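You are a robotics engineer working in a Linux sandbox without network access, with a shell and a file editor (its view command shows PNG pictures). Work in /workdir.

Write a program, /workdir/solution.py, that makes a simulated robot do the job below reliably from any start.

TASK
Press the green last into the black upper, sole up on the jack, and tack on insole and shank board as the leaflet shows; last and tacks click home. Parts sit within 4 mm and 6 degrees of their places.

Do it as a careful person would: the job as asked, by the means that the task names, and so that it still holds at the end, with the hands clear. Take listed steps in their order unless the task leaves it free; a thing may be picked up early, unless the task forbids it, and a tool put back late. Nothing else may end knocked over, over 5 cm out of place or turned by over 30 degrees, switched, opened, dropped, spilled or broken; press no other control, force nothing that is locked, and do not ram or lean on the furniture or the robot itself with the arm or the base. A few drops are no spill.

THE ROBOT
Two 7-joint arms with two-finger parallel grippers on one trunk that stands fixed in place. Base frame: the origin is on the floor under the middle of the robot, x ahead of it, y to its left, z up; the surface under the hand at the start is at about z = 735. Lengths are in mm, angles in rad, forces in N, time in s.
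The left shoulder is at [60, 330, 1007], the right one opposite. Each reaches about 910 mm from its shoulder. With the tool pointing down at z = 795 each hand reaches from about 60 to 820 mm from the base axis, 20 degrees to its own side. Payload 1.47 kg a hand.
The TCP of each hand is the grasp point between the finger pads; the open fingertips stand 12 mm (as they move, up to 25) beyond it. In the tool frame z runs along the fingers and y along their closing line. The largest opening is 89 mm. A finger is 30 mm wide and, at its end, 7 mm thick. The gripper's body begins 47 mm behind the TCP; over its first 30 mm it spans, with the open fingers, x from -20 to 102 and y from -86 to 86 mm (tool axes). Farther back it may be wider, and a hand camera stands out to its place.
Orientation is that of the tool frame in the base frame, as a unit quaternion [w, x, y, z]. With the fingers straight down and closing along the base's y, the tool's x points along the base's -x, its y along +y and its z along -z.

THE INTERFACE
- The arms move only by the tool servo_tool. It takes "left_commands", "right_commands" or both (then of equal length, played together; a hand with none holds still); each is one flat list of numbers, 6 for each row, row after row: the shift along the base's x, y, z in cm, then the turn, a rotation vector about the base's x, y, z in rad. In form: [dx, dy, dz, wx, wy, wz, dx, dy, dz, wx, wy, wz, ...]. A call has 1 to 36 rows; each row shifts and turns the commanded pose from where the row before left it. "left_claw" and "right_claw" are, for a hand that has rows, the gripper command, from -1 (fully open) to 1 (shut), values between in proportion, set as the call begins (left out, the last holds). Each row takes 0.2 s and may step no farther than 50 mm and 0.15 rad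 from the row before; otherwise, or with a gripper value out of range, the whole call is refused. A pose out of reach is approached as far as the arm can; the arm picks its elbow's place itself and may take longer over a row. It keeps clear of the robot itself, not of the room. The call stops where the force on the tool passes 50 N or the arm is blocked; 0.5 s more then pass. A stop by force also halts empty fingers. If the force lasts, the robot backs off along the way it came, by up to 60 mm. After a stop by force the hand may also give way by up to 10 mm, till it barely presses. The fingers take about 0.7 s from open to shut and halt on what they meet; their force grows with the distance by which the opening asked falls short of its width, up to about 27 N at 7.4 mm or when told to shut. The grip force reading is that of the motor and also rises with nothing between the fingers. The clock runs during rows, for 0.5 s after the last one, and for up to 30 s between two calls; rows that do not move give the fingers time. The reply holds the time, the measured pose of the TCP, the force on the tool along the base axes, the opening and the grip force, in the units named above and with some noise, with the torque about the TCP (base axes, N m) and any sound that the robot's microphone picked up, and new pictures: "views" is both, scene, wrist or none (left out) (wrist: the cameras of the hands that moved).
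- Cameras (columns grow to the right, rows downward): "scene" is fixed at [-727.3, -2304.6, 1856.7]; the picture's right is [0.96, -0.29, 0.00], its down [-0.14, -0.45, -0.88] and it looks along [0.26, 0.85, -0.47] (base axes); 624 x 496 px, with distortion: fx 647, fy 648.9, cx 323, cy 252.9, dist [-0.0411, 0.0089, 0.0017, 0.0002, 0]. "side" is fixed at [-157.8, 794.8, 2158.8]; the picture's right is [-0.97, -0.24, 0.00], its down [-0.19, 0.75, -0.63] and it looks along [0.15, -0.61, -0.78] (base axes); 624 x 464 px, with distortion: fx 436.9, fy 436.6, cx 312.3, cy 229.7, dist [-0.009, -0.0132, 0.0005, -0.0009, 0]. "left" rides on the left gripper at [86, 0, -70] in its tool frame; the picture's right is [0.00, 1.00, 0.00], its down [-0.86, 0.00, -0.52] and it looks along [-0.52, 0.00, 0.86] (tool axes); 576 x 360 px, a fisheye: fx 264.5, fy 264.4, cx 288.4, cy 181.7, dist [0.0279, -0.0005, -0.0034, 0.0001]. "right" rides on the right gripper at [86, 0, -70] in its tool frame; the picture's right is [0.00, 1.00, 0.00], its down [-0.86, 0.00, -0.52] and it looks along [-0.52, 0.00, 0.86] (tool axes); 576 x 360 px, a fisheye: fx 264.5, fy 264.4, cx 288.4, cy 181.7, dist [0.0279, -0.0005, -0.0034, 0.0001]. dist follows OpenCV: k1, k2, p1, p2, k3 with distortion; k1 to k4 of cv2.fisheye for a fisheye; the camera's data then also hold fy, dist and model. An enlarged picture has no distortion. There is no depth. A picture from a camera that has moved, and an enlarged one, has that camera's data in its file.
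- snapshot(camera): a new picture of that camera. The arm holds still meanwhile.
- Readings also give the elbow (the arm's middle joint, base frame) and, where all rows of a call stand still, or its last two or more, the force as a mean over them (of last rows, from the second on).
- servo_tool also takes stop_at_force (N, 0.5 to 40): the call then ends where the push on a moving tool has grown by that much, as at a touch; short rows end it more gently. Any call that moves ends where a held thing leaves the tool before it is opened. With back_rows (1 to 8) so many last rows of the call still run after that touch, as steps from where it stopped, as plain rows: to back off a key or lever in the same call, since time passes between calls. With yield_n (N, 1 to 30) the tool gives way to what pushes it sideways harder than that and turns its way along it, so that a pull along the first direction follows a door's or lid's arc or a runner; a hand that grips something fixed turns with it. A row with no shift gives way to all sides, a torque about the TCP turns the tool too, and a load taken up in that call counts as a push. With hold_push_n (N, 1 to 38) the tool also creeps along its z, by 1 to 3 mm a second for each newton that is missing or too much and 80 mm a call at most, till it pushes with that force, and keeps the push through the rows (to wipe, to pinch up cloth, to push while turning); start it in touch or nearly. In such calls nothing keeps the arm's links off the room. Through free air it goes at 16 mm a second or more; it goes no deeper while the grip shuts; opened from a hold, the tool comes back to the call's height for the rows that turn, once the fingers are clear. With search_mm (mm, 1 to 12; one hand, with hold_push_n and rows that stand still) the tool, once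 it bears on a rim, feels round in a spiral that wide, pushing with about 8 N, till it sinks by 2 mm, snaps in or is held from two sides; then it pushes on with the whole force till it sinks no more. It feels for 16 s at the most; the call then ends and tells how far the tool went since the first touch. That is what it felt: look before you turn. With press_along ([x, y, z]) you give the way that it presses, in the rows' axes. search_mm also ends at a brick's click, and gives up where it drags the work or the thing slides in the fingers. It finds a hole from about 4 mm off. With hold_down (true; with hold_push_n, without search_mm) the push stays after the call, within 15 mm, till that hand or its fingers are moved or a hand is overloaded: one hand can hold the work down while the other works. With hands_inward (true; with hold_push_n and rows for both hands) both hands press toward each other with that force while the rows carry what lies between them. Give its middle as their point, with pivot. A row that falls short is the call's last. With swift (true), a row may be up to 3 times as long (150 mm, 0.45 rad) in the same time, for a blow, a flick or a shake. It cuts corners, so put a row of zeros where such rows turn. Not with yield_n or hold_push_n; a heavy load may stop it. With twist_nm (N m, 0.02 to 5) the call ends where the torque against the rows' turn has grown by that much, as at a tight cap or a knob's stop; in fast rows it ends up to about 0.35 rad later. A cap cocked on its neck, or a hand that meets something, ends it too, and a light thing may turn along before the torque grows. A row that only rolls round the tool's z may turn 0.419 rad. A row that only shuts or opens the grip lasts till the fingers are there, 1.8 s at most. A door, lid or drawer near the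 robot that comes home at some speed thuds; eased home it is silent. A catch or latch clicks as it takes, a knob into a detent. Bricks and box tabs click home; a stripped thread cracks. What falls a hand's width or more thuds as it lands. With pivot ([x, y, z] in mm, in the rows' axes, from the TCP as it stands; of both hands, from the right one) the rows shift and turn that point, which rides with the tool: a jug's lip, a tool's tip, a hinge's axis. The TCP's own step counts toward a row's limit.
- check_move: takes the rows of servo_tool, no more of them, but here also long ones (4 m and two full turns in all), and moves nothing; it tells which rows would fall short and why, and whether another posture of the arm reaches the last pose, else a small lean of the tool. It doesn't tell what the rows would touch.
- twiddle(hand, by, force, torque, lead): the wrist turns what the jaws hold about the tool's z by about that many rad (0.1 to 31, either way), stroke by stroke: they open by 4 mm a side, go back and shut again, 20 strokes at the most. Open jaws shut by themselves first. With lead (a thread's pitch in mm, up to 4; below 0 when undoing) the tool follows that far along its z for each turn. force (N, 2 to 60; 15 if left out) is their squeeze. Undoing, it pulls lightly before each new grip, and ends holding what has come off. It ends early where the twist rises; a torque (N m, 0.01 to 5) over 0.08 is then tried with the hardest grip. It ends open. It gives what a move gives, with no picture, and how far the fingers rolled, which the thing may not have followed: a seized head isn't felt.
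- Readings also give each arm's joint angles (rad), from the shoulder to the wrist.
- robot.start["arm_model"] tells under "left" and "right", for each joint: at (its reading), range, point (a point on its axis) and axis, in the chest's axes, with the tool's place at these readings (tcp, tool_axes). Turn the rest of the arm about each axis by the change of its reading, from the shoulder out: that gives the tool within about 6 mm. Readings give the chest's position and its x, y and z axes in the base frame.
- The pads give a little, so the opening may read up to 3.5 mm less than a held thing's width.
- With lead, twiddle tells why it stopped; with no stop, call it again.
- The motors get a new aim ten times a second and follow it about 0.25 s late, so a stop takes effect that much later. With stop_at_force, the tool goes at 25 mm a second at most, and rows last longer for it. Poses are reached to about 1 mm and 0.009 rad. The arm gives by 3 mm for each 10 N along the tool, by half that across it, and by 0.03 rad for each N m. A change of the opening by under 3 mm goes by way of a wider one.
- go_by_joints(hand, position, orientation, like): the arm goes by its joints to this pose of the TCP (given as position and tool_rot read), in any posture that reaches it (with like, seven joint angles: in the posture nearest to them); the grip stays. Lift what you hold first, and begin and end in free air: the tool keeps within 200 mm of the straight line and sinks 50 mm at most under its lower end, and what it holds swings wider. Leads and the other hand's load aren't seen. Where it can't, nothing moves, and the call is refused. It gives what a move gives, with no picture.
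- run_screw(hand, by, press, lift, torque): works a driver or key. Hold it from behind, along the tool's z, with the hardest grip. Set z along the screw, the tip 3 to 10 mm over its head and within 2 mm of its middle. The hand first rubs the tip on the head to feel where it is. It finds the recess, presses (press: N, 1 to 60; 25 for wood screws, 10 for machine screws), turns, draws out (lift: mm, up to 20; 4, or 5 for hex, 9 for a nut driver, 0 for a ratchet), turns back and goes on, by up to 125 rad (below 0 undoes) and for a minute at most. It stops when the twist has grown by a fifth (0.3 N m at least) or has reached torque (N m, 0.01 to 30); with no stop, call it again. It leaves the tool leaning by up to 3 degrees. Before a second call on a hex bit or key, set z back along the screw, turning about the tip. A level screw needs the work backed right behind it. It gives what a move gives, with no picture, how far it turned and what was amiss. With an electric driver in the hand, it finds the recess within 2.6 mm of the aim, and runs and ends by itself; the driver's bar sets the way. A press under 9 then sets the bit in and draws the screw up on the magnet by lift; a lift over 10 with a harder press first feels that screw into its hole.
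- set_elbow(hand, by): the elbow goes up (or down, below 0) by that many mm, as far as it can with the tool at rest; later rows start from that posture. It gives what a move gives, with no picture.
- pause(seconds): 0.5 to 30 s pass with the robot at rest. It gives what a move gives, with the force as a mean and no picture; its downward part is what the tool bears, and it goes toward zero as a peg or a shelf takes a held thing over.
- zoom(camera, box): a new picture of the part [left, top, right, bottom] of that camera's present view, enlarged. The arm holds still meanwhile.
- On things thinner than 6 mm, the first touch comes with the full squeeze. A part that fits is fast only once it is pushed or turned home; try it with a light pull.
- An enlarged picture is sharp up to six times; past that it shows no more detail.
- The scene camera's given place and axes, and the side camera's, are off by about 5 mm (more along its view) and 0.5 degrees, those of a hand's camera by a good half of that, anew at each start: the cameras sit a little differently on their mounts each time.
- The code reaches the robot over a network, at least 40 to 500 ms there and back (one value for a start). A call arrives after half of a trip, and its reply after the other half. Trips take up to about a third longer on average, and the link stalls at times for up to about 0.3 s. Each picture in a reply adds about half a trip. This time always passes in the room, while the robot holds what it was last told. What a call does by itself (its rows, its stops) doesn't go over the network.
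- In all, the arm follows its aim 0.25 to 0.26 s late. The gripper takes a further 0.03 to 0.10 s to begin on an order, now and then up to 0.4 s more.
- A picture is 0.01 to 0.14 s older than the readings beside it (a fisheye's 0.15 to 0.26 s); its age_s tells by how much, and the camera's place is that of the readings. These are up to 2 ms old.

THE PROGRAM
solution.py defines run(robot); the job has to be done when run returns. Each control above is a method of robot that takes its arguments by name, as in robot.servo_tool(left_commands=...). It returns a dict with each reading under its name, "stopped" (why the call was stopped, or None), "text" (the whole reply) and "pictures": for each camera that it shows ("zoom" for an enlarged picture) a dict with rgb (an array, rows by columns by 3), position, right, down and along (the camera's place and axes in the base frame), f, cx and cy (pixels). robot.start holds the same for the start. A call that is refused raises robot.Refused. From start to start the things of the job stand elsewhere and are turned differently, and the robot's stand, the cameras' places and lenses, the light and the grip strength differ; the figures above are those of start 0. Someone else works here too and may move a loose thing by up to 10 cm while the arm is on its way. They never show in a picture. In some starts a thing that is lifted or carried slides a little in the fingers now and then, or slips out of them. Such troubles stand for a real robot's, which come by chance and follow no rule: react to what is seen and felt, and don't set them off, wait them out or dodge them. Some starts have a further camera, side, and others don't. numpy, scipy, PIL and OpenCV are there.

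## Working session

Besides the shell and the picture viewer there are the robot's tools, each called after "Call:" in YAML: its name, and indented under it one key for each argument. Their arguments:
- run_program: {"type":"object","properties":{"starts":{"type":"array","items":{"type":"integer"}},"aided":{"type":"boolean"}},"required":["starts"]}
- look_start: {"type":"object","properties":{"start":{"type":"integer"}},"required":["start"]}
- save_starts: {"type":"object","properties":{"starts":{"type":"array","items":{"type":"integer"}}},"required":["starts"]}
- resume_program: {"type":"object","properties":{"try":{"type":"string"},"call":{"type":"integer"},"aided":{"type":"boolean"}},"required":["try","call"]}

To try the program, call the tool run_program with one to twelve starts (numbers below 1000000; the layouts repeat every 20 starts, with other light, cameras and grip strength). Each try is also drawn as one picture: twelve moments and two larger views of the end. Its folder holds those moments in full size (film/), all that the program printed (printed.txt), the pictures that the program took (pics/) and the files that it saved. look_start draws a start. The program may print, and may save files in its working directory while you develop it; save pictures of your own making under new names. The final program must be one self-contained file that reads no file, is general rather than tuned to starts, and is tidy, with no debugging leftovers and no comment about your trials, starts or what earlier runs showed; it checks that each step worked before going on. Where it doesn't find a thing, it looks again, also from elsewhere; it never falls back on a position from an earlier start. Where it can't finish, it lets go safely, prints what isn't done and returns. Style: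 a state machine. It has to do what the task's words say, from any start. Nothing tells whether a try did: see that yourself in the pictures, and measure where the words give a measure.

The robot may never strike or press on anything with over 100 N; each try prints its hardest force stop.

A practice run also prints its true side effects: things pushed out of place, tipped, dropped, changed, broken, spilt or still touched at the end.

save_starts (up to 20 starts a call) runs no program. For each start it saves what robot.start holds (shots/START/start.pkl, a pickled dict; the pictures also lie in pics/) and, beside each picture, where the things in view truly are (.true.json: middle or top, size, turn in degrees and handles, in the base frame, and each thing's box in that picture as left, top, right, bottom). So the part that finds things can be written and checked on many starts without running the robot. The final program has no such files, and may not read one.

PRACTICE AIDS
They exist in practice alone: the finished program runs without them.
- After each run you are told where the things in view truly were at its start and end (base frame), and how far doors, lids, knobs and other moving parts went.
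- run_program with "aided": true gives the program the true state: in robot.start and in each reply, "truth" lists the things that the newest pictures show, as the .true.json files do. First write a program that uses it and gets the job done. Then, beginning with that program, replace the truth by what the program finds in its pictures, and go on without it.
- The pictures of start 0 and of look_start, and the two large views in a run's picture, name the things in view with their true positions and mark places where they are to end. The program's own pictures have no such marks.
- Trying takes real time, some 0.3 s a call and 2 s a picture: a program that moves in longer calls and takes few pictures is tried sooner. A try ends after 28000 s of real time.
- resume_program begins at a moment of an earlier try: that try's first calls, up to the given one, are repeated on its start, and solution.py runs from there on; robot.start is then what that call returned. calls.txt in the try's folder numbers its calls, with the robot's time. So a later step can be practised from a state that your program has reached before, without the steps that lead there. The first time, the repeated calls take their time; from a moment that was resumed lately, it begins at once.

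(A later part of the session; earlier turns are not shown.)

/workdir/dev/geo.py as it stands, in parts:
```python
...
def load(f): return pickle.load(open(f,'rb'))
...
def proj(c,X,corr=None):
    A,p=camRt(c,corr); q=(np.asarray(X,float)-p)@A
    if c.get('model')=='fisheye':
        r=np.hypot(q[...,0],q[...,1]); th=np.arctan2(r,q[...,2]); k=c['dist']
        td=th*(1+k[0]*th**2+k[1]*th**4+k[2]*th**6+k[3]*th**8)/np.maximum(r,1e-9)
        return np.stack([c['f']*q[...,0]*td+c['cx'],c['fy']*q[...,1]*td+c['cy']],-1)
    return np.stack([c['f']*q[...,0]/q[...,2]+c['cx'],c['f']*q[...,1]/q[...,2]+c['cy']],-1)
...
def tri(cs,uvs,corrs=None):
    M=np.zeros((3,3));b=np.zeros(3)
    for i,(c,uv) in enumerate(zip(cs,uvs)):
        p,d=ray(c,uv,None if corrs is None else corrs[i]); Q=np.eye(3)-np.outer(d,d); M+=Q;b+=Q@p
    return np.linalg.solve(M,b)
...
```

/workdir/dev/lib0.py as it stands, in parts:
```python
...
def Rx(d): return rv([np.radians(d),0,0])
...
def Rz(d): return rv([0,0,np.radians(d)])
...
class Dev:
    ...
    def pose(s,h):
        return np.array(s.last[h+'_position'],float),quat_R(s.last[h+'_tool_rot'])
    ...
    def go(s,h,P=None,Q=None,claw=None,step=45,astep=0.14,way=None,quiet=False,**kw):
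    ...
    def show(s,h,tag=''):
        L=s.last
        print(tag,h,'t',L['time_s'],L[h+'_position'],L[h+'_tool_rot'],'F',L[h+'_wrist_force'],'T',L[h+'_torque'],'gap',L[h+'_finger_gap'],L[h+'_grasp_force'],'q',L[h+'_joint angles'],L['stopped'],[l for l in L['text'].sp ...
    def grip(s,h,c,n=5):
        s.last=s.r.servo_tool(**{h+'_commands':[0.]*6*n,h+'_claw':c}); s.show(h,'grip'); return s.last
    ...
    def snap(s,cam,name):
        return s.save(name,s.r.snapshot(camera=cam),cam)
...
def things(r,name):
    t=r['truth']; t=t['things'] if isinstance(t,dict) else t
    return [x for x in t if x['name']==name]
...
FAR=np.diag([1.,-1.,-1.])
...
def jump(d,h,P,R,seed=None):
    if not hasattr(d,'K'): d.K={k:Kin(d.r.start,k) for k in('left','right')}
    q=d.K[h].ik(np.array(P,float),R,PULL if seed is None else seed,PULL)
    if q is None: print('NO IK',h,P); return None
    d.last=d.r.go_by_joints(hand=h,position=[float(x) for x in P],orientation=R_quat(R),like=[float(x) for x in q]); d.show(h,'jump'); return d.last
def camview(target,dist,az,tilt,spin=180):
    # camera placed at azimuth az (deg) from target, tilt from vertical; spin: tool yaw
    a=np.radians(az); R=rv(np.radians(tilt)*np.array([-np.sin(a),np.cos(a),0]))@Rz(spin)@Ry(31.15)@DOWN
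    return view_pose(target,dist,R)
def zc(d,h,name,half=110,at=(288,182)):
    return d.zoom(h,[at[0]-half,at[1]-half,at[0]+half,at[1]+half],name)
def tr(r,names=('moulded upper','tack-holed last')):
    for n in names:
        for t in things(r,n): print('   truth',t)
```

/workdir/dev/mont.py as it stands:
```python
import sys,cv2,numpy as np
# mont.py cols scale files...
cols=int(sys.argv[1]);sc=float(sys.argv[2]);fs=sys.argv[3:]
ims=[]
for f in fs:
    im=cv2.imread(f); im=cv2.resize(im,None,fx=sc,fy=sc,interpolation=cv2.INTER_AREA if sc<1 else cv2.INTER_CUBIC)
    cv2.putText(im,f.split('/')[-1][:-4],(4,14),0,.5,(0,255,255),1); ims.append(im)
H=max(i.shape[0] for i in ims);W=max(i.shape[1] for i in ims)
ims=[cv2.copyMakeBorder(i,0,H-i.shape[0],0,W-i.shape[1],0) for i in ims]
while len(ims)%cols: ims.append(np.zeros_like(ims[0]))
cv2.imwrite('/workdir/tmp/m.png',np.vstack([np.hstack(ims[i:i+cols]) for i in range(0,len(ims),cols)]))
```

Call:
run_program:
  starts: [5]
  aided: true

```text
start 5: the program ran to its end; ended at 54 s after 36 calls; force stops 0; side effects: none; picture: runs/005_start5/film.png
truly, at the start (base frame, mm): moulded upper middle [498.0, 289.0, 773.0], turned 4.0 degrees; punched insole middle [500.0, 20.0, 750.0], turned 0.0 degrees; shank board middle [445.0, -70.0, 750.0], turned 0.0 degrees; tack-holed last middle [451.0, 416.0, 777.0], turned -2.0 degrees; insole tack middle [331.0, 73.0, 741.0], turned -45.0 degrees; insole tack middle [460.0, -149.0, 757.0], turned 92.0 degrees; insole tack middle [557.0, 91.0, 745.0], turned -40.0 degrees; tack block middle [460.0, -149.0, 746.0], turned -88.0 degrees; steel shank strip middle [410.0, -238.0, 750.0], turned 0.0 degrees; insole rest middle [500.0, -15.0, 742.0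], turned -90.0 degrees; cork filler middle [535.0, -238.0, 751.0], turned 0.0 degrees; chestnut lift middle [370.0, -325.0, 752.0], turned 0.0 degrees; ribbed heel tip middle [448.0, -325.0, 753.0], turned -90.0 degrees; tan lift middle [524.0, -325.0, 752.0], turned 0.0 degrees; lasting leaflet middle [797.0, 163.0, 868.0], turned -96.0 degrees; soling parts board middle [485.0, -340.0, 742.0], turned -90.0 degrees
truly, at the end (base frame, mm): moulded upper middle [498.0, 289.0, 773.0], turned 4.0 degrees; punched insole middle [500.0, 20.0, 750.0], turned 0.0 degrees; shank board middle [445.0, -70.0, 750.0], turned 0.0 degrees; tack-holed last middle [451.0, 416.0, 777.0], turned -2.0 degrees; insole tack middle [331.0, 73.0, 741.0], turned -45.0 degrees; insole tack middle [460.0, -149.0, 757.0], turned 92.0 degrees; insole tack middle [557.0, 91.0, 745.0], turned -40.0 degrees; chestnut lift middle [370.0, -325.0, 752.0], turned 0.0 degrees; ribbed heel tip middle [448.0, -325.0, 753.0], turned -90.0 degrees; steel shank strip middle [410.0, -238.0, 750.0], turned 0.0 degrees; soling parts board middle [485.0, -340.0, 742.0], turned -90.0 degrees; tan lift middle [524.0, -325.0, 752.0], turned 0.0 degrees; left-foot leather outsole middle [485.0, -430.0, 751.0], turned 0.0 degrees; cork filler middle [535.0, -238.0, 751.0], turned 0.0 degrees; tack block middle [460.0, -149.0, 746.0], turned -88.0 degrees; dark lift middle [602.0, -325.0, 752.0], turned 0.0 degrees
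[0.02, 0.0, 0.04] gap 89.0 0.0 q [-1.368, 0.763, 0.4, 1.611, -2.48, -1.295, 2.035] None []
 left t 35.7 [413.1, 326.0, 970.9] [-0.209, 0.941, -0.059, 0.26] F [0.2, 0.0, 0.6] T [-0.03, 0.01, 0.02] gap 89.0 0.1 q [-1.258, -1.011, 0.962, 2.445, -2.293, -0.798, 2.281] None []
 left t 38.5 [316.9, 409.4, 946.3] [-0.013, 0.868, -0.004, 0.497] F [0.5, -0.4, -1.0] T [-0.03, -0.01, 0.04] gap 89.0 0.0 q [-0.497, -0.874, -0.934, 3.11, -2.299, -0.442, 1.059] None []
 left t 41.6 [462.9, 415.5, 978.4] [-0.003, 0.987, 0.002, 0.163] F [-0.8, -0.4, 0.2] T [-0.03, 0.04, -0.04] gap 89.0 0.1 q [-1.005, 0.038, 0.759, 1.944, -3.079, -0.852, 2.862] None []
 left t 43.5 [462.7, 415.7, 978.4] [-0.004, 0.987, 0.002, 0.162] F [0.5, 0.0, 0.9] T [-0.02, -0.01, -0.01] gap 89.0 0.1 q [-1.004, 0.038, 0.756, 1.944, -3.081, -0.852, 2.861] None []
 left t 44.6 [462.7, 415.7, 978.4] [-0.004, 0.987, 0.002, 0.162] F [-0.5, -0.7, -0.2] T [-0.03, 0.04, -0.02] gap 89.0 0.0 q [-1.004, 0.038, 0.756, 1.944, -3.081, -0.852, 2.861] None []
grip left t 47.8 [462.7, 415.7, 978.4] [-0.004, 0.987, 0.002, 0.162] F [-0.3, -0.3, -1.3] T [-0.02, -0.02, -0.02] gap 0.0 22.6 q [-1.004, 0.038, 0.756, 1.944, -3.081, -0.852, 2.861] None []
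   truth {'name': 'moulded upper', 'centre': [498.0, 289.0, 773.0], 'size': [267.0, 99.0, 76.0], 'yaw': 4.0, 'tilt': 180, 'foot_top_z': [735.0, 811.0]}
   truth {'name': 'tack-holed last', 'centre': [451.0, 416.0, 777.0], 'size': [252.0, 85.0, 85.0], 'yaw': -2.0, 'tilt': 180, 'foot_top_z': [735.0, 820.0]}
 left t 49.7 [462.7, 415.7, 978.4] [-0.004, 0.987, 0.002, 0.162] F [-1.0, 0.8, 0.0] T [0.03, 0.01, 0.0] gap 0.0 22.7 q [-1.004, 0.038, 0.756, 1.944, -3.081, -0.852, 2.861] None []
   truth {'name': 'moulded upper', 'centre': [498.0, 289.0, 773.0], 'size': [267.0, 99.0, 76.0], 'yaw': 4.0, 'tilt': 180, 'foot_top_z': [735.0, 811.0]}
   truth {'name': 'tack-holed last', 'centre': [451.0, 416.0, 777.0], 'size': [252.0, 85.0, 85.0], 'yaw': -2.0, 'tilt': 180, 'foot_top_z': [735.0, 820.0]}
[0.4, 0.0, 0.6]
 left t 53.4 [462.7, 415.7, 978.4] [-0.004, 0.987, 0.002, 0.162] F [0.0, -0.3, -0.1] T [-0.02, 0.03, 0.0] gap 0.0 22.7 q [-1.004, 0.038, 0.756, 1.944, -3.081, -0.852, 2.861] None []
   truth {'name': 'moulded upper', 'centre': [498.0, 289.0, 773.0], 'size': [267.0, 99.0, 76.0], 'yaw': 4.0, 'tilt': 180, 'foot_top_z': [735.0, 811.0]}
   truth {'name': 'tack-holed last', 'centre': [451.0, 416.0, 777.0], 'size': [252.0, 85.0, 85.0], 'yaw': -2.0, 'tilt': 180, 'foot_top_z': [735.0, 820.0]}
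```

```bash
cd /workdir; grep -v truth runs/005_start5/printed.txt | sed 's/F \[.*gap/gap/' | cut -c1-170 | head -16; python3 dev/mont.py 6 0.5 runs/005_start5/u0*.png runs/005_start5/l[01]*.png
```

```text
jump right t 3.8 [399.3, -330.3, 1050.0] [0.0, 1.0, -0.002, 0.001] gap 88.8 0.0 q [0.01, -0.476, -0.009, 2.255, -0.003, 1.361, 0.005] None []
jump left t 7.9 [437.2, 353.2, 1000.7] [0.0, 0.963, 0.0, 0.269] gap 89.0 0.1 q [-0.03, -0.723, -0.045, 2.772, 0.016, 0.55, -0.084] None []
 left t 9.2 [459.9, 287.7, 988.6] [-0.001, 0.963, -0.001, 0.268] gap 89.0 0.0 q [-0.009, -0.599, 0.14, 2.73, 0.024, 0.468, 0.108] None []
 left t 11.6 [461.7, 396.5, 959.8] [0.251, 0.93, 0.071, 0.259] gap 89.0 0.0 q [0.379, -0.55, -0.756, 2.656, 0.504, 0.572, -0.602] None []
 left t 13.9 [460.5, 454.3, 912.4] [0.407, 0.873, 0.112, 0.243] gap 89.0 0.1 q [0.86, -0.478, -1.525, 2.464, 0.717, 0.834, -0.932] None []
 left t 17.6 [460.5, 199.1, 967.5] [-0.211, 0.94, -0.054, 0.264] gap 89.0 0.1 q [-0.424, -0.56, 0.927, 2.56, -0.29, 0.628, 0.59] None []
 left t 21.5 [361.7, 286.2, 941.1] [-0.008, 0.867, -0.006, 0.498] gap 89.0 0.1 q [-0.04, -1.077, -0.188, 3.17, -2.101, -0.023, 1.876] None []
 left t 24.5 [554.1, 289.9, 985.7] [0.001, 0.999, -0.002, 0.052] gap 89.0 0.1 q [-2.429, -0.82, 1.88, 1.306, -2.321, -1.442, 2.677] None []
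 left t 27.3 [415.8, 414.2, 992.9] [-0.002, 0.962, 0.001, 0.271] gap 89.0 0.1 q [-1.285, -0.422, 0.613, 2.356, -2.339, -0.829, 2.016] None []
 left t 29.7 [413.5, 523.2, 963.9] [0.251, 0.93, 0.071, 0.26] gap 89.0 0.1 q [-1.379, 0.295, 0.457, 1.974, -2.435, -1.077, 1.953] None []
 left t 31.9 [413.4, 580.8, 916.9] [0.406, 0.873, 0.113, 0.244] gap 89.0 0.0 q [-1.368, 0.763, 0.4, 1.611, -2.48, -1.295, 2.035] None []
 left t 35.7 [413.1, 326.0, 970.9] [-0.209, 0.941, -0.059, 0.26] gap 89.0 0.1 q [-1.258, -1.011, 0.962, 2.445, -2.293, -0.798, 2.281] None []
 left t 38.5 [316.9, 409.4, 946.3] [-0.013, 0.868, -0.004, 0.497] gap 89.0 0.0 q [-0.497, -0.874, -0.934, 3.11, -2.299, -0.442, 1.059] None []
 left t 41.6 [462.9, 415.5, 978.4] [-0.003, 0.987, 0.002, 0.163] gap 89.0 0.1 q [-1.005, 0.038, 0.759, 1.944, -3.079, -0.852, 2.862] None []
 left t 43.5 [462.7, 415.7, 978.4] [-0.004, 0.987, 0.002, 0.162] gap 89.0 0.1 q [-1.004, 0.038, 0.756, 1.944, -3.081, -0.852, 2.861] None []
 left t 44.6 [462.7, 415.7, 978.4] [-0.004, 0.987, 0.002, 0.162] gap 89.0 0.0 q [-1.004, 0.038, 0.756, 1.944, -3.081, -0.852, 2.861] None []
```

View /workdir/tmp/m.png

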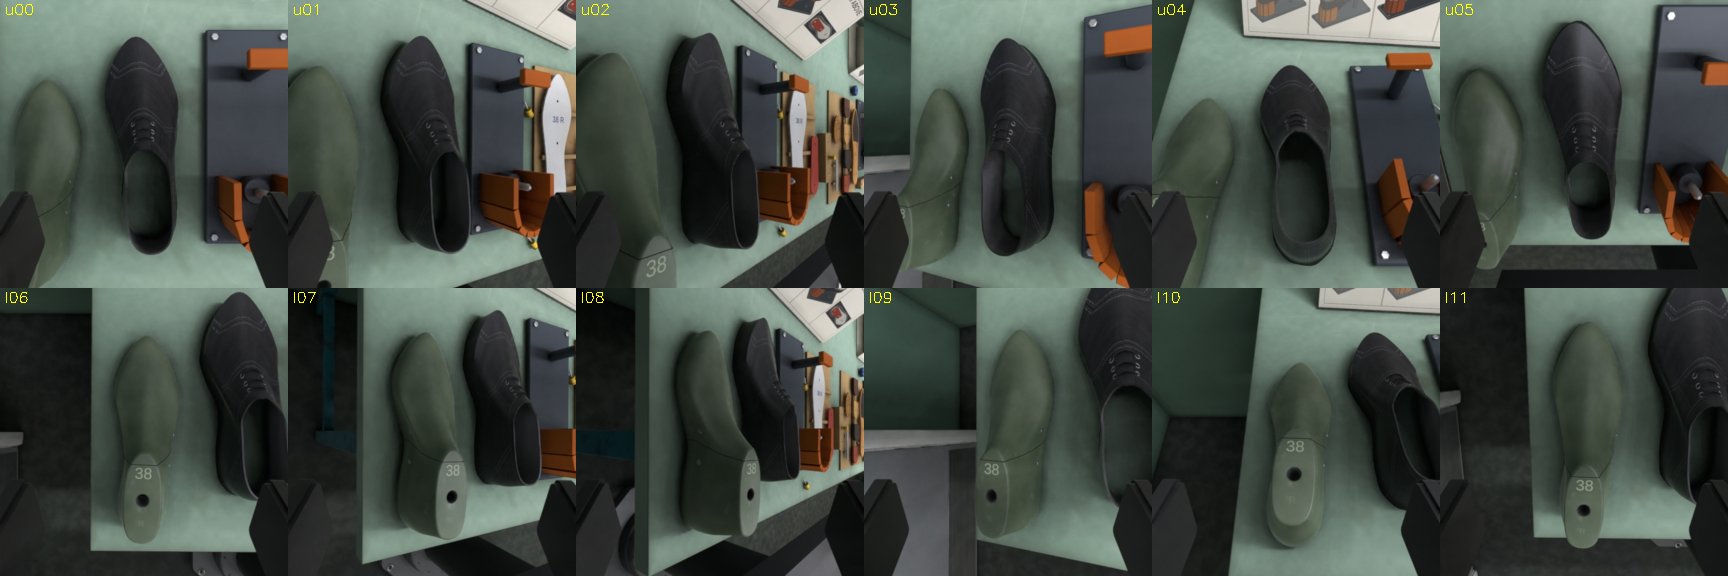

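```bash
cd /workdir; cat > dev/e3.py <<'E'
def flip(d,name,dx1,z1,dx2,over2,H,tag,present=True):
    robot=d.r
    U=things(robot.start,name)[0]; u=np.array(U['centre'])
    R=Rz(U['yaw'])@FAR; g=u+Rz(U['yaw'])@[dx1,0,0]; g[2]=735+z1
    jump(d,'left',g+[0,0,150],R)
    d.go('left',g,R,claw=-1,stop_at_force=10); d.snap('left',tag+'g0')
    d.grip('left',1); tr(d.snap('left',tag+'g1'),[name])
    d.go('left',g+[0,0,130],R); tr(d.snap('left',tag+'g2'),[name])
    r=robot.pause(seconds=1);print('weight',r['left_wrist_force'],r['left_torque'])
    hp=np.array([450,90,990.])
    d.go('left',hp,Rx(-90)@FAR); tr(d.snap('left',tag+'g3'),[name])
    # sole plane is z1 beyond the left TCP
    sole=hp+[0,-z1,0]
    t=sole+[dx2-dx1,over2-20,0]
    jump(d,'right',t+[0,-130,0],Rx(90)@FAR); tr(d.snap('right',tag+'h0'),[name]); d.snap('side',tag+'h0s')
    zc(d,'right',tag+'h0z',150)
    d.go('right',t,Rx(90)@FAR,stop_at_force=8); d.snap('right',tag+'h1')
    d.grip('right',1); d.show('left'); d.snap('right',tag+'h2'); d.snap('left',tag+'h2l')
    d.grip('left',-1); tr(d.snap('right',tag+'h3'),[name])
    d.go('left',hp+[0,140,0]); tr(d.snap('left',tag+'h4'),[name])
    d.go('right',[450,0,990],FAR); tr(d.snap('right',tag+'h5'),[name]); d.snap('left',tag+'h6')
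def run(robot):
    d=Dev(robot)
    jump(d,'right',[400,-330,1050],FAR)
    flip(d,'moulded upper',-35,62,-15,25,76,'u')
E
cat dev/lib0.py dev/kin.py dev/e3.py > solution.py
cat > dev/p.sh <<'E'
#!/bin/bash
# short print of a run's log
sed -e "s/'name': //; s/'size': \[[^]]*\], //; s/ None \[\]//; s/, /,/g" $1/printed.txt | cut -c1-${2:-220}
E
chmod +x dev/p.sh
```

```text
(no output)
```

Call:
run_program:
  starts: [5]
  aided: true

```text
start 5: the program ran to its end; ended at 53 s after 27 calls; force stops 0; side effects: wl upper is still touched; picture: runs/006_start5/film.png
truly, at the start (base frame, mm): moulded upper middle [498.0, 289.0, 773.0], turned 4.0 degrees; punched insole middle [500.0, 20.0, 750.0], turned 0.0 degrees; shank board middle [445.0, -70.0, 750.0], turned 0.0 degrees; tack-holed last middle [451.0, 416.0, 777.0], turned -2.0 degrees; insole tack middle [331.0, 73.0, 741.0], turned -45.0 degrees; insole tack middle [460.0, -149.0, 757.0], turned 92.0 degrees; insole tack middle [557.0, 91.0, 745.0], turned -40.0 degrees; tack block middle [460.0, -149.0, 746.0], turned -88.0 degrees; steel shank strip middle [410.0, -238.0, 750.0], turned 0.0 degrees; insole rest middle [500.0, -15.0, 742.0], turned -90.0 degrees; cork filler middle [535.0, -238.0, 751.0], turned 0.0 degrees; chestnut lift middle [370.0, -325.0, 752.0], turned 0.0 degrees; ribbed heel tip middle [448.0, -325.0, 753.0], turned -90.0 degrees; tan lift middle [524.0, -325.0, 752.0], turned 0.0 degrees; lasting leaflet middle [797.0, 163.0, 868.0], turned -96.0 degrees; soling parts board middle [485.0, -340.0, 742.0], turned -90.0 degrees
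truly, at the end (base frame, mm): moulded upper middle [468.0, -5.0, 958.0], turned 2.0 degrees; punched insole middle [500.0, 20.0, 750.0], turned 0.0 degrees; shank board middle [445.0, -70.0, 750.0], turned 0.0 degrees; tack-holed last middle [451.0, 416.0, 777.0], turned -2.0 degrees; insole tack middle [331.0, 73.0, 741.0], turned -45.0 degrees; insole tack middle [460.0, -149.0, 757.0], turned 92.0 degrees; insole tack middle [557.0, 91.0, 745.0], turned -40.0 degrees; insole rest middle [500.0, -15.0, 742.0], turned -90.0 degrees; tack block middle [460.0, -149.0, 746.0], turned -88.0 degrees; steel shank strip middle [410.0, -238.0, 750.0], turned 0.0 degrees; cork filler middle [535.0, -238.0, 751.0], turned 0.0 degrees; lasting leaflet middle [797.0, 163.0, 868.0], turned -96.0 degrees; ribbed heel tip middle [448.0, -325.0, 753.0], turned -90.0 degrees; tan lift middle [524.0, -325.0, 752.0], turned 0.0 degrees; chestnut lift middle [370.0, -325.0, 752.0], turned 0.0 degrees; soling parts board middle [485.0, -340.0, 742.0], turned -90.0 degrees
 [0.01, -0.01, -0.02] gap 64.3 27.2 q [0.066, -0.168, 0.044, 2.342, 0.002, 0.965, 0.178] None []
   truth {'name': 'moulded upper', 'centre': [498.0, 292.0, 901.0], 'size': [267.0, 99.0, 76.0], 'yaw': 5.0, 'tilt': 179, 'foot_top_z': [861.0, 941.0]}
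weight [-0.1, -0.8, 0.0] [-0.01, 0.03, -0.02]
 left t 26.5 [450.8, 91.0, 988.1] [0.707, 0.707, 0.001, -0.002] F [-0.4, 0.0, -1.0] T [0.0, 0.0, -0.01] gap 64.3 27.4 q [0.161, 0.138, -0.188, 2.407, 1.562, 1.607, -0.967] None []
   truth {'name': 'moulded upper', 'centre': [486.0, 64.0, 984.0], 'size': [267.0, 99.0, 76.0], 'yaw': -1.0, 'tilt': 91, 'foot_top_z': [932.0, 1037.0]}
jump right t 30.0 [470.2, -96.6, 990.3] [-0.706, 0.708, 0.002, -0.003] F [-0.6, 1.0, 1.2] T [0.02, -0.02, -0.02] gap 88.8 0.0 q [-0.063, 0.183, 0.026, 2.335, 1.532, 1.59, -0.948] None []
   truth {'name': 'moulded upper', 'centre': [486.0, 64.0, 984.0], 'size': [267.0, 99.0, 76.0], 'yaw': -1.0, 'tilt': 91, 'foot_top_z': [932.0, 1037.0]}
 right t 38.2 [469.4, 33.5, 989.6] [-0.707, 0.708, -0.001, 0.0] F [0.4, 0.7, -0.3] T [-0.04, -0.01, 0.04] gap 88.8 0.1 q [0.126, 0.23, 0.194, 2.274, 1.803, 1.347, -0.962] None []
grip right t 41.0 [469.1, 33.0, 988.9] [0.708, -0.706, 0.006, -0.002] F [-1.3, -0.9, 0.0] T [0.1, 0.07, 0.01] gap 76.2 27.3 q [0.126, 0.229, 0.195, 2.283, 1.813, 1.349, -0.967] None []
 left t 41.0 [451.0, 90.8, 988.2] [0.709, 0.705, 0.0, 0.0] F [0.5, 0.9, 2.1] T [-0.27, -0.1, 0.09] gap 64.3 27.1 q [0.159, 0.14, -0.187, 2.409, 1.567, 1.611, -0.976] None []
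grip left t 44.6 [450.3, 90.3, 987.5] [0.709, 0.705, -0.001, 0.001] F [0.4, 0.0, 0.5] T [0.02, -0.01, -0.05] gap 88.4 0.1 q [0.161, 0.14, -0.187, 2.412, 1.569, 1.609, -0.979] None []
   truth {'name': 'moulded upper', 'centre': [488.0, 65.0, 986.0], 'size': [267.0, 99.0, 76.0], 'yaw': 0.0, 'tilt': 91, 'foot_top_z': [933.0, 1039.0]}
 left t 47.1 [449.9, 229.6, 990.2] [0.708, 0.707, 0.001, 0.001] F [0.8, -0.7, 0.1] T [0.02, -0.04, 0.01] gap 88.4 0.0 q [-0.061, 0.222, -0.354, 2.299, 1.279, 1.868, -0.993] None []
   truth {'name': 'moulded upper', 'centre': [488.0, 65.0, 986.0], 'size': [267.0, 99.0, 76.0], 'yaw': 0.0, 'tilt': 91, 'foot_top_z': [933.0, 1039.0]}
 right t 51.1 [450.9, -0.8, 990.3] [0.002, 1.0, -0.001, -0.001] F [-0.2, -0.3, -1.3] T [-0.02, -0.03, -0.03] gap 76.1 26.4 q [0.361, 0.134, 0.36, 1.82, -0.052, 1.199, 0.74] None []
   truth {'name': 'moulded upper', 'centre': [468.0, -5.0, 958.0], 'size': [267.0, 99.0, 76.0], 'yaw': 2.0, 'tilt': 1, 'foot_top_z': [917.0, 998.0]}
```

```bash
cd /workdir/runs/006_start5; python3 ../../dev/mont.py 3 1 ug0.png ug1.png ug3.png uh0.png uh1.png uh2l.png uh4.png uh5.png uh6.png
```

```text
(no output)
```

View /workdir/tmp/m.png

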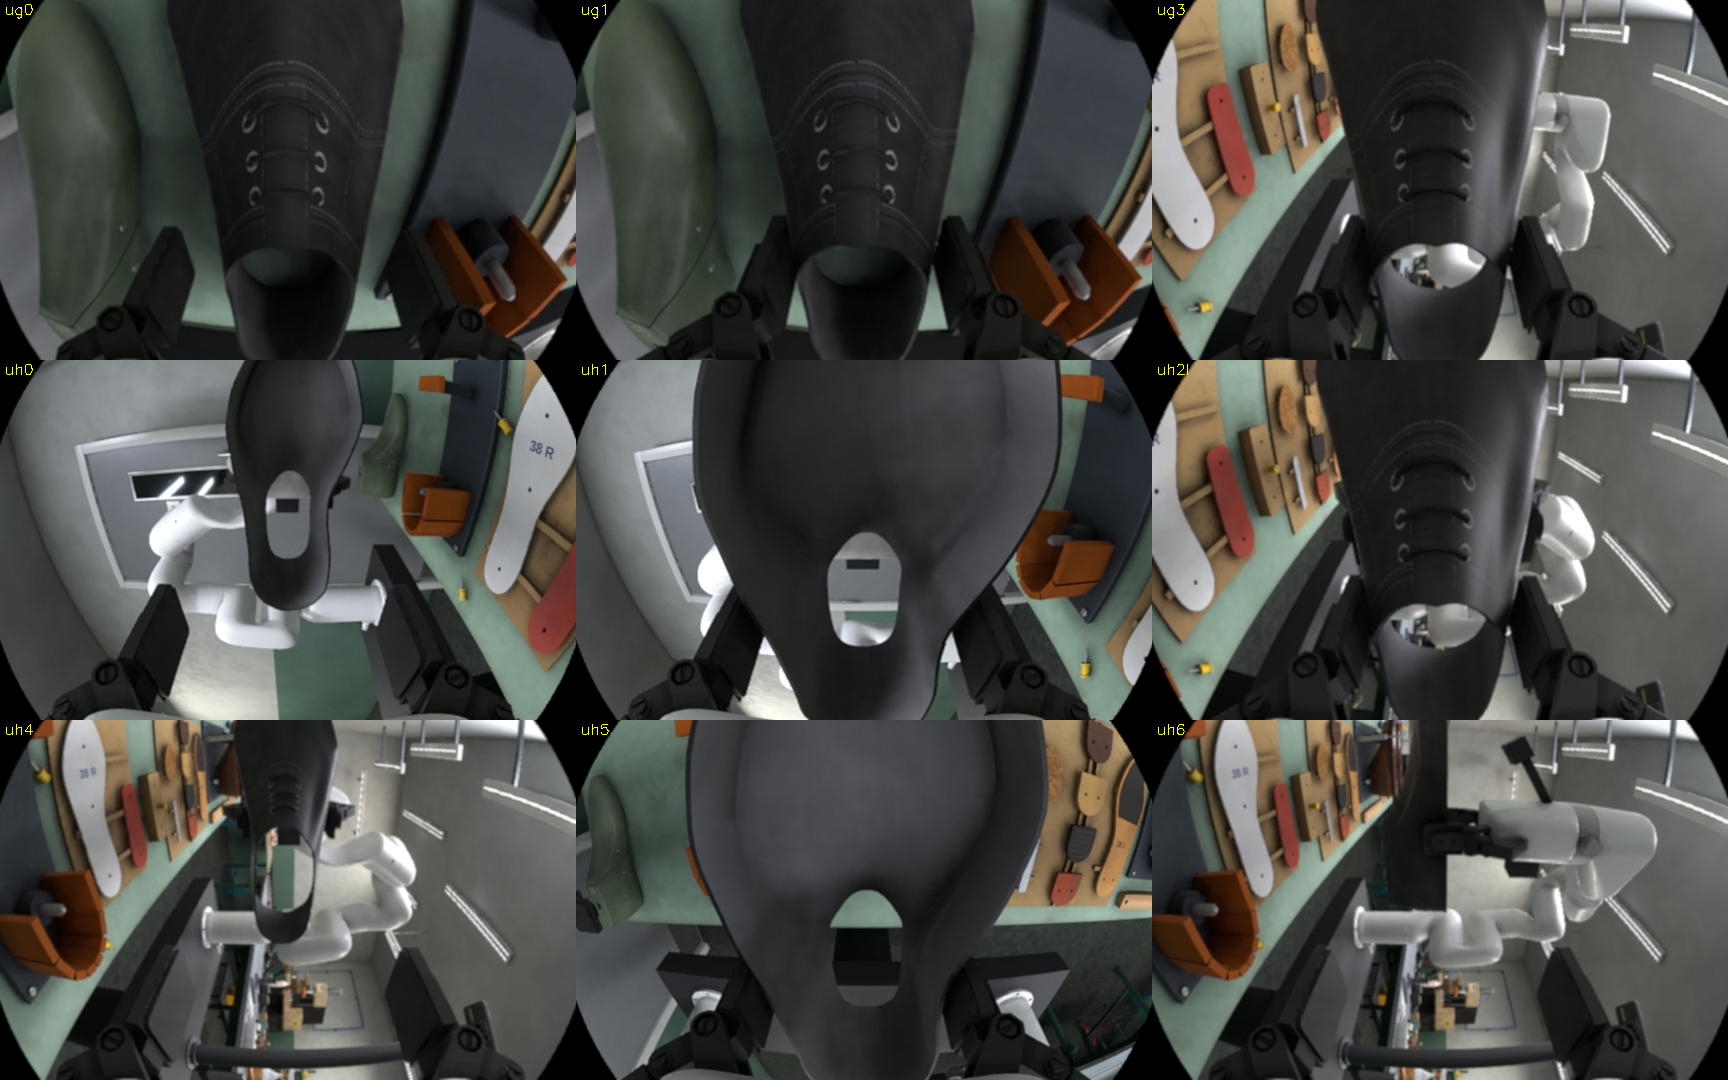

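```bash
cd /workdir; cat > tmp/l.py <<'E'
import sys; sys.path.insert(0,'/workdir/dev')
from geo import *
corr=np.load('tmp/corr5.npy')[6:]
V=[load('runs/005_start5/l%02d.pkl'%i) for i in (6,7,8,9,10,11)]
uv=[(142.5,500),(452-288,496),(750-576,494),(991-864,495),(1294-1152,474),(1584-1440,510)]
uv=[(u*2,(v-288)*2) for u,v in uv]
X=tri(V,uv,[corr]*6);print(X,[np.linalg.norm(proj(c,X,corr)-u).round(1) for c,u in zip(V,uv)])
print(Rz(2)@(X-[451,416,777]))
E
python3 tmp/l.py
cat > dev/e4.py <<'E'
def views(d,tag,cx):
    # right hand holds the part; its middle is cx along tool x and 35 along z
    i=0
    for roll,P in((90,[470,20,1000]),(45,[470,40,1010]),(0,[470,40,1020])):
        R=Rx(roll)@FAR; d.go('right',P,R); c=np.array(P)+R@[cx,0,35]
        for az,tilt in {90:((90,0),(90,30),(90,60),(90,90),(60,60),(120,60),(0,25),(180,25)),45:((90,35),(90,65),(90,90),(60,90),(120,90)),0:((90,70),(90,100),(60,90),(120,90))}[roll]:
            if jump(d,'left',*camview(c,300,az,tilt)) is not None:
                zc(d,'left',tag+'%02d'%i,140)
            i+=1
    jump(d,'left',[420,400,1050],FAR)
def run(robot):
    d=Dev(robot)
    views(d,'mu',17)
    d.go('right',[450,0,990],FAR)
    t=things(d.snap('right','x'),'moulded upper')[0]; print(t)
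    p,R=d.pose('right'); off=np.array(t['centre'])-p
    Rw=Rz(-t['yaw']); goal=np.array([507,154.5,824])-Rw@off
    d.go('right',goal+[0,0,90],Rw@R)
    jump(d,'left',*camview([480,154,820],330,90,55))
    zc(d,'left','p0',140); d.snap('right','p0r')
    d.go('right',goal+[0,0,-15],stop_at_force=5); tr(zc(d,'left','p1',140)); tr(d.snap('right','p1r'))
    d.grip('right',-1); tr(d.snap('right','p2r'))
    d.go('right',goal+[0,0,120]); tr(d.snap('right','p3r'));zc(d,'left','p3',140)
E
cat dev/lib0.py dev/kin.py dev/e4.py > solution.py; tail -3 runs/006_start5/calls.txt
```

```text
[383.59 417.78 819.82] [np.float64(0.8), np.float64(1.0), np.float64(0.7), np.float64(0.7), np.float64(0.7), np.float64(1.1)]
[-67.43  -0.58  42.82]
25 51.1 s servo_tool
26 51.5 s snapshot
27 52.1 s snapshot
```

Call:
resume_program:
  try: "006_start5"
  call: 27
  aided: true

```text
start 5: the program ran to its end; ended at 123 s after 46 calls; force stops 0; side effects: none; picture: runs/007_start5/film.png
truly, at the start (base frame, mm): moulded upper middle [498.0, 289.0, 773.0], turned 4.0 degrees; punched insole middle [500.0, 20.0, 750.0], turned 0.0 degrees; shank board middle [445.0, -70.0, 750.0], turned 0.0 degrees; tack-holed last middle [451.0, 416.0, 777.0], turned -2.0 degrees; insole tack middle [331.0, 73.0, 741.0], turned -45.0 degrees; insole tack middle [460.0, -149.0, 757.0], turned 92.0 degrees; insole tack middle [557.0, 91.0, 745.0], turned -40.0 degrees; tack block middle [460.0, -149.0, 746.0], turned -88.0 degrees; steel shank strip middle [410.0, -238.0, 750.0], turned 0.0 degrees; insole rest middle [500.0, -15.0, 742.0], turned -90.0 degrees; cork filler middle [535.0, -238.0, 751.0], turned 0.0 degrees; chestnut lift middle [370.0, -325.0, 752.0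], turned 0.0 degrees; ribbed heel tip middle [448.0, -325.0, 753.0], turned -90.0 degrees; tan lift middle [524.0, -325.0, 752.0], turned 0.0 degrees; lasting leaflet middle [797.0, 163.0, 868.0], turned -96.0 degrees; soling parts board middle [485.0, -340.0, 742.0], turned -90.0 degrees
truly, at the end (base frame, mm): moulded upper middle [509.0, 154.0, 820.0], turned 0.0 degrees; punched insole middle [500.0, 20.0, 750.0], turned 0.0 degrees; shank board middle [445.0, -70.0, 750.0], turned 0.0 degrees; tack-holed last middle [451.0, 416.0, 777.0], turned -2.0 degrees; insole tack middle [331.0, 73.0, 741.0], turned -45.0 degrees; insole tack middle [460.0, -149.0, 757.0], turned 92.0 degrees; insole tack middle [557.0, 91.0, 745.0], turned -40.0 degrees; insole rest middle [500.0, -15.0, 742.0], turned -90.0 degrees; lasting leaflet middle [797.0, 163.0, 868.0], turned -96.0 degrees; tack block middle [460.0, -149.0, 746.0], turned -88.0 degrees
5.7 26.1 q [0.431, 0.129, 0.286, 1.824, -0.035, 1.194, 0.728] None []
{'name': 'moulded upper', 'centre': [467.0, -1.0, 958.0], 'size': [267.0, 99.0, 76.0], 'yaw': 2.0, 'tilt': 4, 'foot_top_z': [917.0, 1000.0]}
 right t 105.8 [489.1, 155.6, 947.0] [-0.003, 1.0, -0.016, 0.002] F [-0.8, 0.3, -1.1] T [-0.04, 0.03, 0.01] gap 75.7 26.2 q [0.661, 0.67, 0.293, 1.182, -0.188, 1.309, 0.974] None []
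jump left t 108.3 [442.4, 339.1, 949.5] [0.445, 0.855, 0.123, 0.238] F [-0.1, 0.2, 0.7] T [0.01, 0.01, 0.03] gap 89.0 0.0 q [-0.106, -0.339, -0.389, 2.679, 1.185, 1.023, -1.002] None []
 right t 114.8 [492.1, 156.2, 852.3] [-0.005, 1.0, -0.017, 0.005] F [2.9, 3.1, 0.0] T [0.0, -0.05, 0.01] gap 75.7 25.4 q [0.656, 0.737, 0.271, 1.346, -0.208, 1.072, 0.991] stopped in row 3 (right hand): the force on the tool changed by as much as was asked; the commanded pose now lies on the row's line, as far along as the tool got []
   truth {'name': 'moulded upper', 'centre': [509.0, 154.0, 821.0], 'size': [267.0, 99.0, 76.0], 'yaw': 0.0, 'tilt': 4, 'foot_top_z': [779.0, 863.0]}
   truth {'name': 'tack-holed last', 'centre': [451.0, 416.0, 777.0], 'size': [252.0, 85.0, 85.0], 'yaw': -2.0, 'tilt': 180, 'foot_top_z': [735.0, 820.0]}
   truth {'name': 'moulded upper', 'centre': [509.0, 154.0, 821.0], 'size': [267.0, 99.0, 76.0], 'yaw': 0.0, 'tilt': 4, 'foot_top_z': [779.0, 863.0]}
   truth {'name': 'tack-holed last', 'centre': [451.0, 416.0, 777.0], 'size': [252.0, 85.0, 85.0], 'yaw': -2.0, 'tilt': 180, 'foot_top_z': [735.0, 820.0]}
grip right t 119.2 [490.3, 155.7, 851.2] [-0.001, 1.0, -0.018, 0.001] F [-0.7, -0.1, 0.0] T [0.0, 0.0, 0.01] gap 88.7 0.0 q [0.658, 0.744, 0.272, 1.335, -0.206, 1.089, 0.991] None []
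   truth {'name': 'moulded upper', 'centre': [509.0, 154.0, 820.0], 'size': [267.0, 99.0, 76.0], 'yaw': 0.0, 'tilt': 3, 'foot_top_z': [780.0, 861.0]}
   truth {'name': 'tack-holed last', 'centre': [451.0, 416.0, 777.0], 'size': [252.0, 85.0, 85.0], 'yaw': -2.0, 'tilt': 180, 'foot_top_z': [735.0, 820.0]}
 right t 121.5 [490.0, 156.7, 976.0] [-0.002, 1.0, -0.018, 0.001] F [-0.7, -0.4, -0.4] T [-0.01, 0.0, 0.0] gap 88.7 0.0 q [0.682, 0.677, 0.279, 1.082, -0.176, 1.401, 0.967] None []
   truth {'name': 'moulded upper', 'centre': [509.0, 154.0, 820.0], 'size': [267.0, 99.0, 76.0], 'yaw': 0.0, 'tilt': 3, 'foot_top_z': [780.0, 861.0]}
   truth {'name': 'tack-holed last', 'centre': [451.0, 416.0, 777.0], 'size': [252.0, 85.0, 85.0], 'yaw': -2.0, 'tilt': 180, 'foot_top_z': [735.0, 820.0]}
```

```bash
cd /workdir/runs/007_start5; python3 ../../dev/mont.py 7 0.45 mu*.png p0.png p1.png p3.png
```

```text
(no output)
```

View /workdir/tmp/m.png

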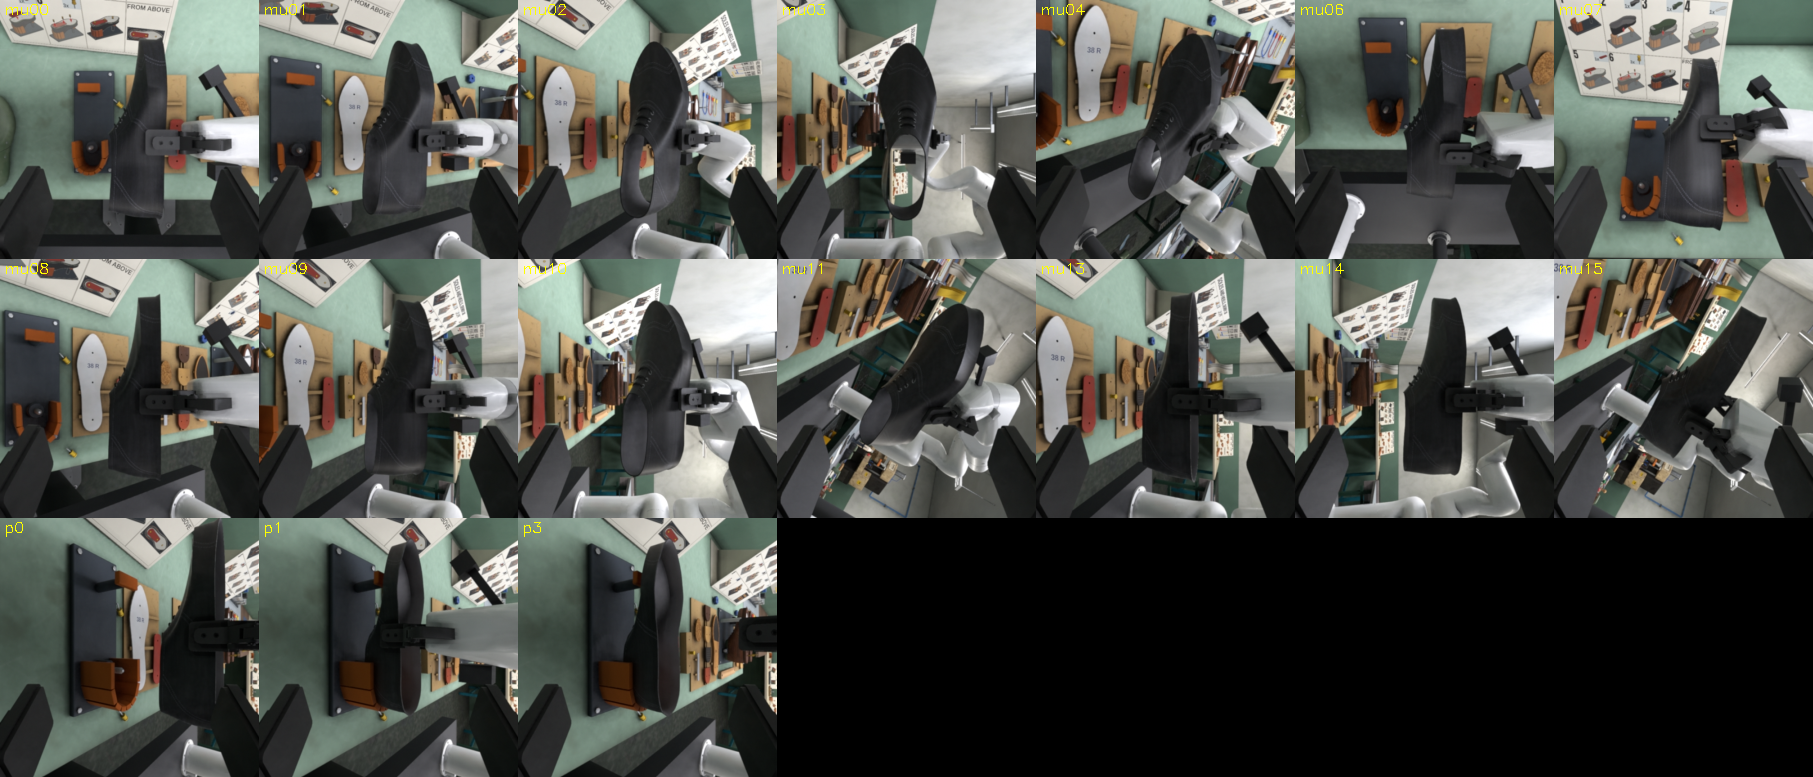

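```bash
cd /workdir; sed -n '1,/^def run/p' dev/e3.py | head -n -1 > dev/flip.py; sed -n '1,/^def run/p' dev/e4.py | head -n -1 >> dev/flip.py
cat > dev/e5.py <<'E'
def run(robot):
    d=Dev(robot)
    d.go('right',[430,-30,1000],FAR)
    jump(d,'left',*camview([500,154,830],330,0,0)); zc(d,'left','top_u',140)
    jump(d,'right',[400,-330,1050],FAR)
    flip(d,'tack-holed last',-25,55,-15,20,85,'l')
    views(d,'ml',15)
    d.go('right',[450,0,1000],FAR)
    tr(d.snap('right','x'),['tack-holed last'])
E
cat dev/lib0.py dev/kin.py dev/flip.py dev/e5.py > solution.py; tail -1 runs/007_start5/calls.txt
```

```text
73 122.5 s zoom
```

Call:
resume_program:
  try: "007_start5"
  call: 73
  aided: true

```text
start 5: the program ran to its end; ended at 231 s after 64 calls; force stops 0; side effects: wl last is still touched; picture: runs/008_start5/film.png
truly, at the start (base frame, mm): moulded upper middle [498.0, 289.0, 773.0], turned 4.0 degrees; punched insole middle [500.0, 20.0, 750.0], turned 0.0 degrees; shank board middle [445.0, -70.0, 750.0], turned 0.0 degrees; tack-holed last middle [451.0, 416.0, 777.0], turned -2.0 degrees; insole tack middle [331.0, 73.0, 741.0], turned -45.0 degrees; insole tack middle [460.0, -149.0, 757.0], turned 92.0 degrees; insole tack middle [557.0, 91.0, 745.0], turned -40.0 degrees; tack block middle [460.0, -149.0, 746.0], turned -88.0 degrees; steel shank strip middle [410.0, -238.0, 750.0], turned 0.0 degrees; insole rest middle [500.0, -15.0, 742.0], turned -90.0 degrees; cork filler middle [535.0, -238.0, 751.0], turned 0.0 degrees; chestnut lift middle [370.0, -325.0, 752.0], turned 0.0 degrees; ribbed heel tip middle [448.0, -325.0, 753.0], turned -90.0 degrees; tan lift middle [524.0, -325.0, 752.0], turned 0.0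 degrees; lasting leaflet middle [797.0, 163.0, 868.0], turned -96.0 degrees; soling parts board middle [485.0, -340.0, 742.0], turned -90.0 degrees
truly, at the end (base frame, mm): moulded upper middle [509.0, 154.0, 820.0], turned 0.0 degrees; punched insole middle [500.0, 20.0, 750.0], turned 0.0 degrees; shank board middle [445.0, -70.0, 750.0], turned 0.0 degrees; tack-holed last middle [474.0, -3.0, 956.0], turned 0.0 degrees; insole tack middle [460.0, -149.0, 757.0], turned 92.0 degrees; insole rest middle [500.0, -15.0, 742.0], turned -90.0 degrees; tack block middle [460.0, -149.0, 746.0], turned -88.0 degrees; steel shank strip middle [410.0, -238.0, 750.0], turned 0.0 degrees; cork filler middle [535.0, -238.0, 751.0], turned 0.0 degrees; ribbed heel tip middle [448.0, -325.0, 753.0], turned -90.0 degrees; tan lift middle [524.0, -325.0, 752.0], turned 0.0 degrees; chestnut lift middle [370.0, -325.0, 752.0], turned 0.0 degrees; lasting leaflet middle [797.0, 163.0, 868.0], turned -96.0 degrees; soling parts board middle [485.0, -340.0, 742.0], turned -90.0 degrees; dark lift middle [602.0, -325.0, 752.0], turned 0.0 degrees
1.019, -0.108, 1.731, 0.569] None []
jump left t 201.1 [368.5, 55.7, 1161.3] [0.0, 0.881, 0.001, 0.473] F [0.5, -0.4, -0.1] T [-0.01, 0.01, -0.01] gap 88.3 0.0 q [0.038, -0.946, 0.719, 2.452, -0.079, 0.684, 0.801] None []
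 right t 204.1 [470.5, 39.9, 1009.6] [-0.384, 0.923, 0.002, 0.003] F [-0.3, 0.8, -3.7] T [-0.11, 0.03, -0.03] gap 60.9 27.6 q [0.283, 0.012, 0.257, 2.107, 0.972, 0.82, -0.087] None []
jump left t 206.0 [447.7, 176.9, 1144.6] [0.291, 0.918, 0.081, 0.256] F [-0.1, 0.2, 0.1] T [-0.02, 0.03, 0.01] gap 88.3 0.2 q [0.201, -0.705, 0.024, 2.45, 0.581, 0.764, 0.105] None []
jump left t 208.6 [448.4, 242.2, 1067.4] [0.519, 0.812, 0.145, 0.225] F [-0.3, 0.2, 0.0] T [-0.02, -0.01, 0.0] gap 88.3 0.1 q [0.058, -0.628, -0.253, 2.679, 1.281, 0.958, -0.585] None []
jump left t 211.2 [447.8, 260.8, 985.0] [0.68, 0.682, 0.188, 0.192] F [0.8, 0.0, 0.7] T [-0.03, -0.03, 0.0] gap 88.3 0.1 q [-0.185, -0.136, -0.302, 2.73, 1.599, 1.504, -1.035] None []
jump left t 213.9 [555.5, 250.1, 1004.1] [0.588, 0.777, 0.165, -0.153] F [-1.0, 0.1, -0.9] T [0.01, -0.03, 0.02] gap 88.3 0.1 q [-0.377, 0.361, 0.07, 1.861, 1.124, 1.669, -0.253] None []
NO IK left [359.159876   217.96092426 966.55974934]
 right t 216.9 [470.3, 40.9, 1019.5] [-0.003, 1.0, -0.002, -0.003] F [-0.2, 0.6, -4.3] T [0.03, 0.0, -0.01] gap 60.9 28.1 q [0.478, 0.271, 0.298, 1.562, -0.073, 1.321, 0.787] None []
jump left t 219.2 [447.0, 223.8, 1052.1] [0.554, 0.789, 0.154, 0.219] F [0.2, 0.2, -0.4] T [0.01, 0.0, 0.04] gap 88.3 0.0 q [0.037, -0.586, -0.213, 2.723, 1.438, 0.995, -0.681] None []
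jump left t 221.8 [448.1, 233.2, 950.9] [0.737, 0.619, 0.207, 0.172] F [0.3, -0.6, 0.1] T [0.03, 0.01, 0.01] gap 88.3 0.0 q [-0.197, 0.119, -0.234, 2.733, 1.742, 1.703, -1.18] None []
jump left t 224.7 [554.9, 225.6, 1003.8] [0.59, 0.776, 0.164, -0.152] F [-0.6, -0.8, 0.2] T [-0.01, -0.03, 0.0] gap 88.3 0.1 q [-0.323, 0.339, 0.063, 1.899, 1.161, 1.63, -0.255] None []
NO IK left [359.159876   193.21218692 966.30848668]
jump left t 227.9 [419.7, 399.6, 1050.0] [0.002, 1.0, 0.001, 0.0] F [-0.2, -0.3, -0.4] T [-0.01, 0.04, 0.0] gap 88.3 0.1 q [-0.07, -0.384, -0.101, 2.18, -0.037, 1.346, -0.155] None []
 right t 230.0 [450.6, 0.5, 998.7] [-0.002, 1.0, 0.0, 0.002] F [0.2, 0.6, -4.7] T [0.01, 0.03, 0.0] gap 60.9 28.0 q [0.433, 0.122, 0.284, 1.81, -0.035, 1.211, 0.728] None []
   truth {'name': 'tack-holed last', 'centre': [474.0, -3.0, 956.0], 'size': [252.0, 85.0, 85.0], 'yaw': 0.0, 'tilt': 4, 'foot_top_z': [906.0, 1007.0]}
```

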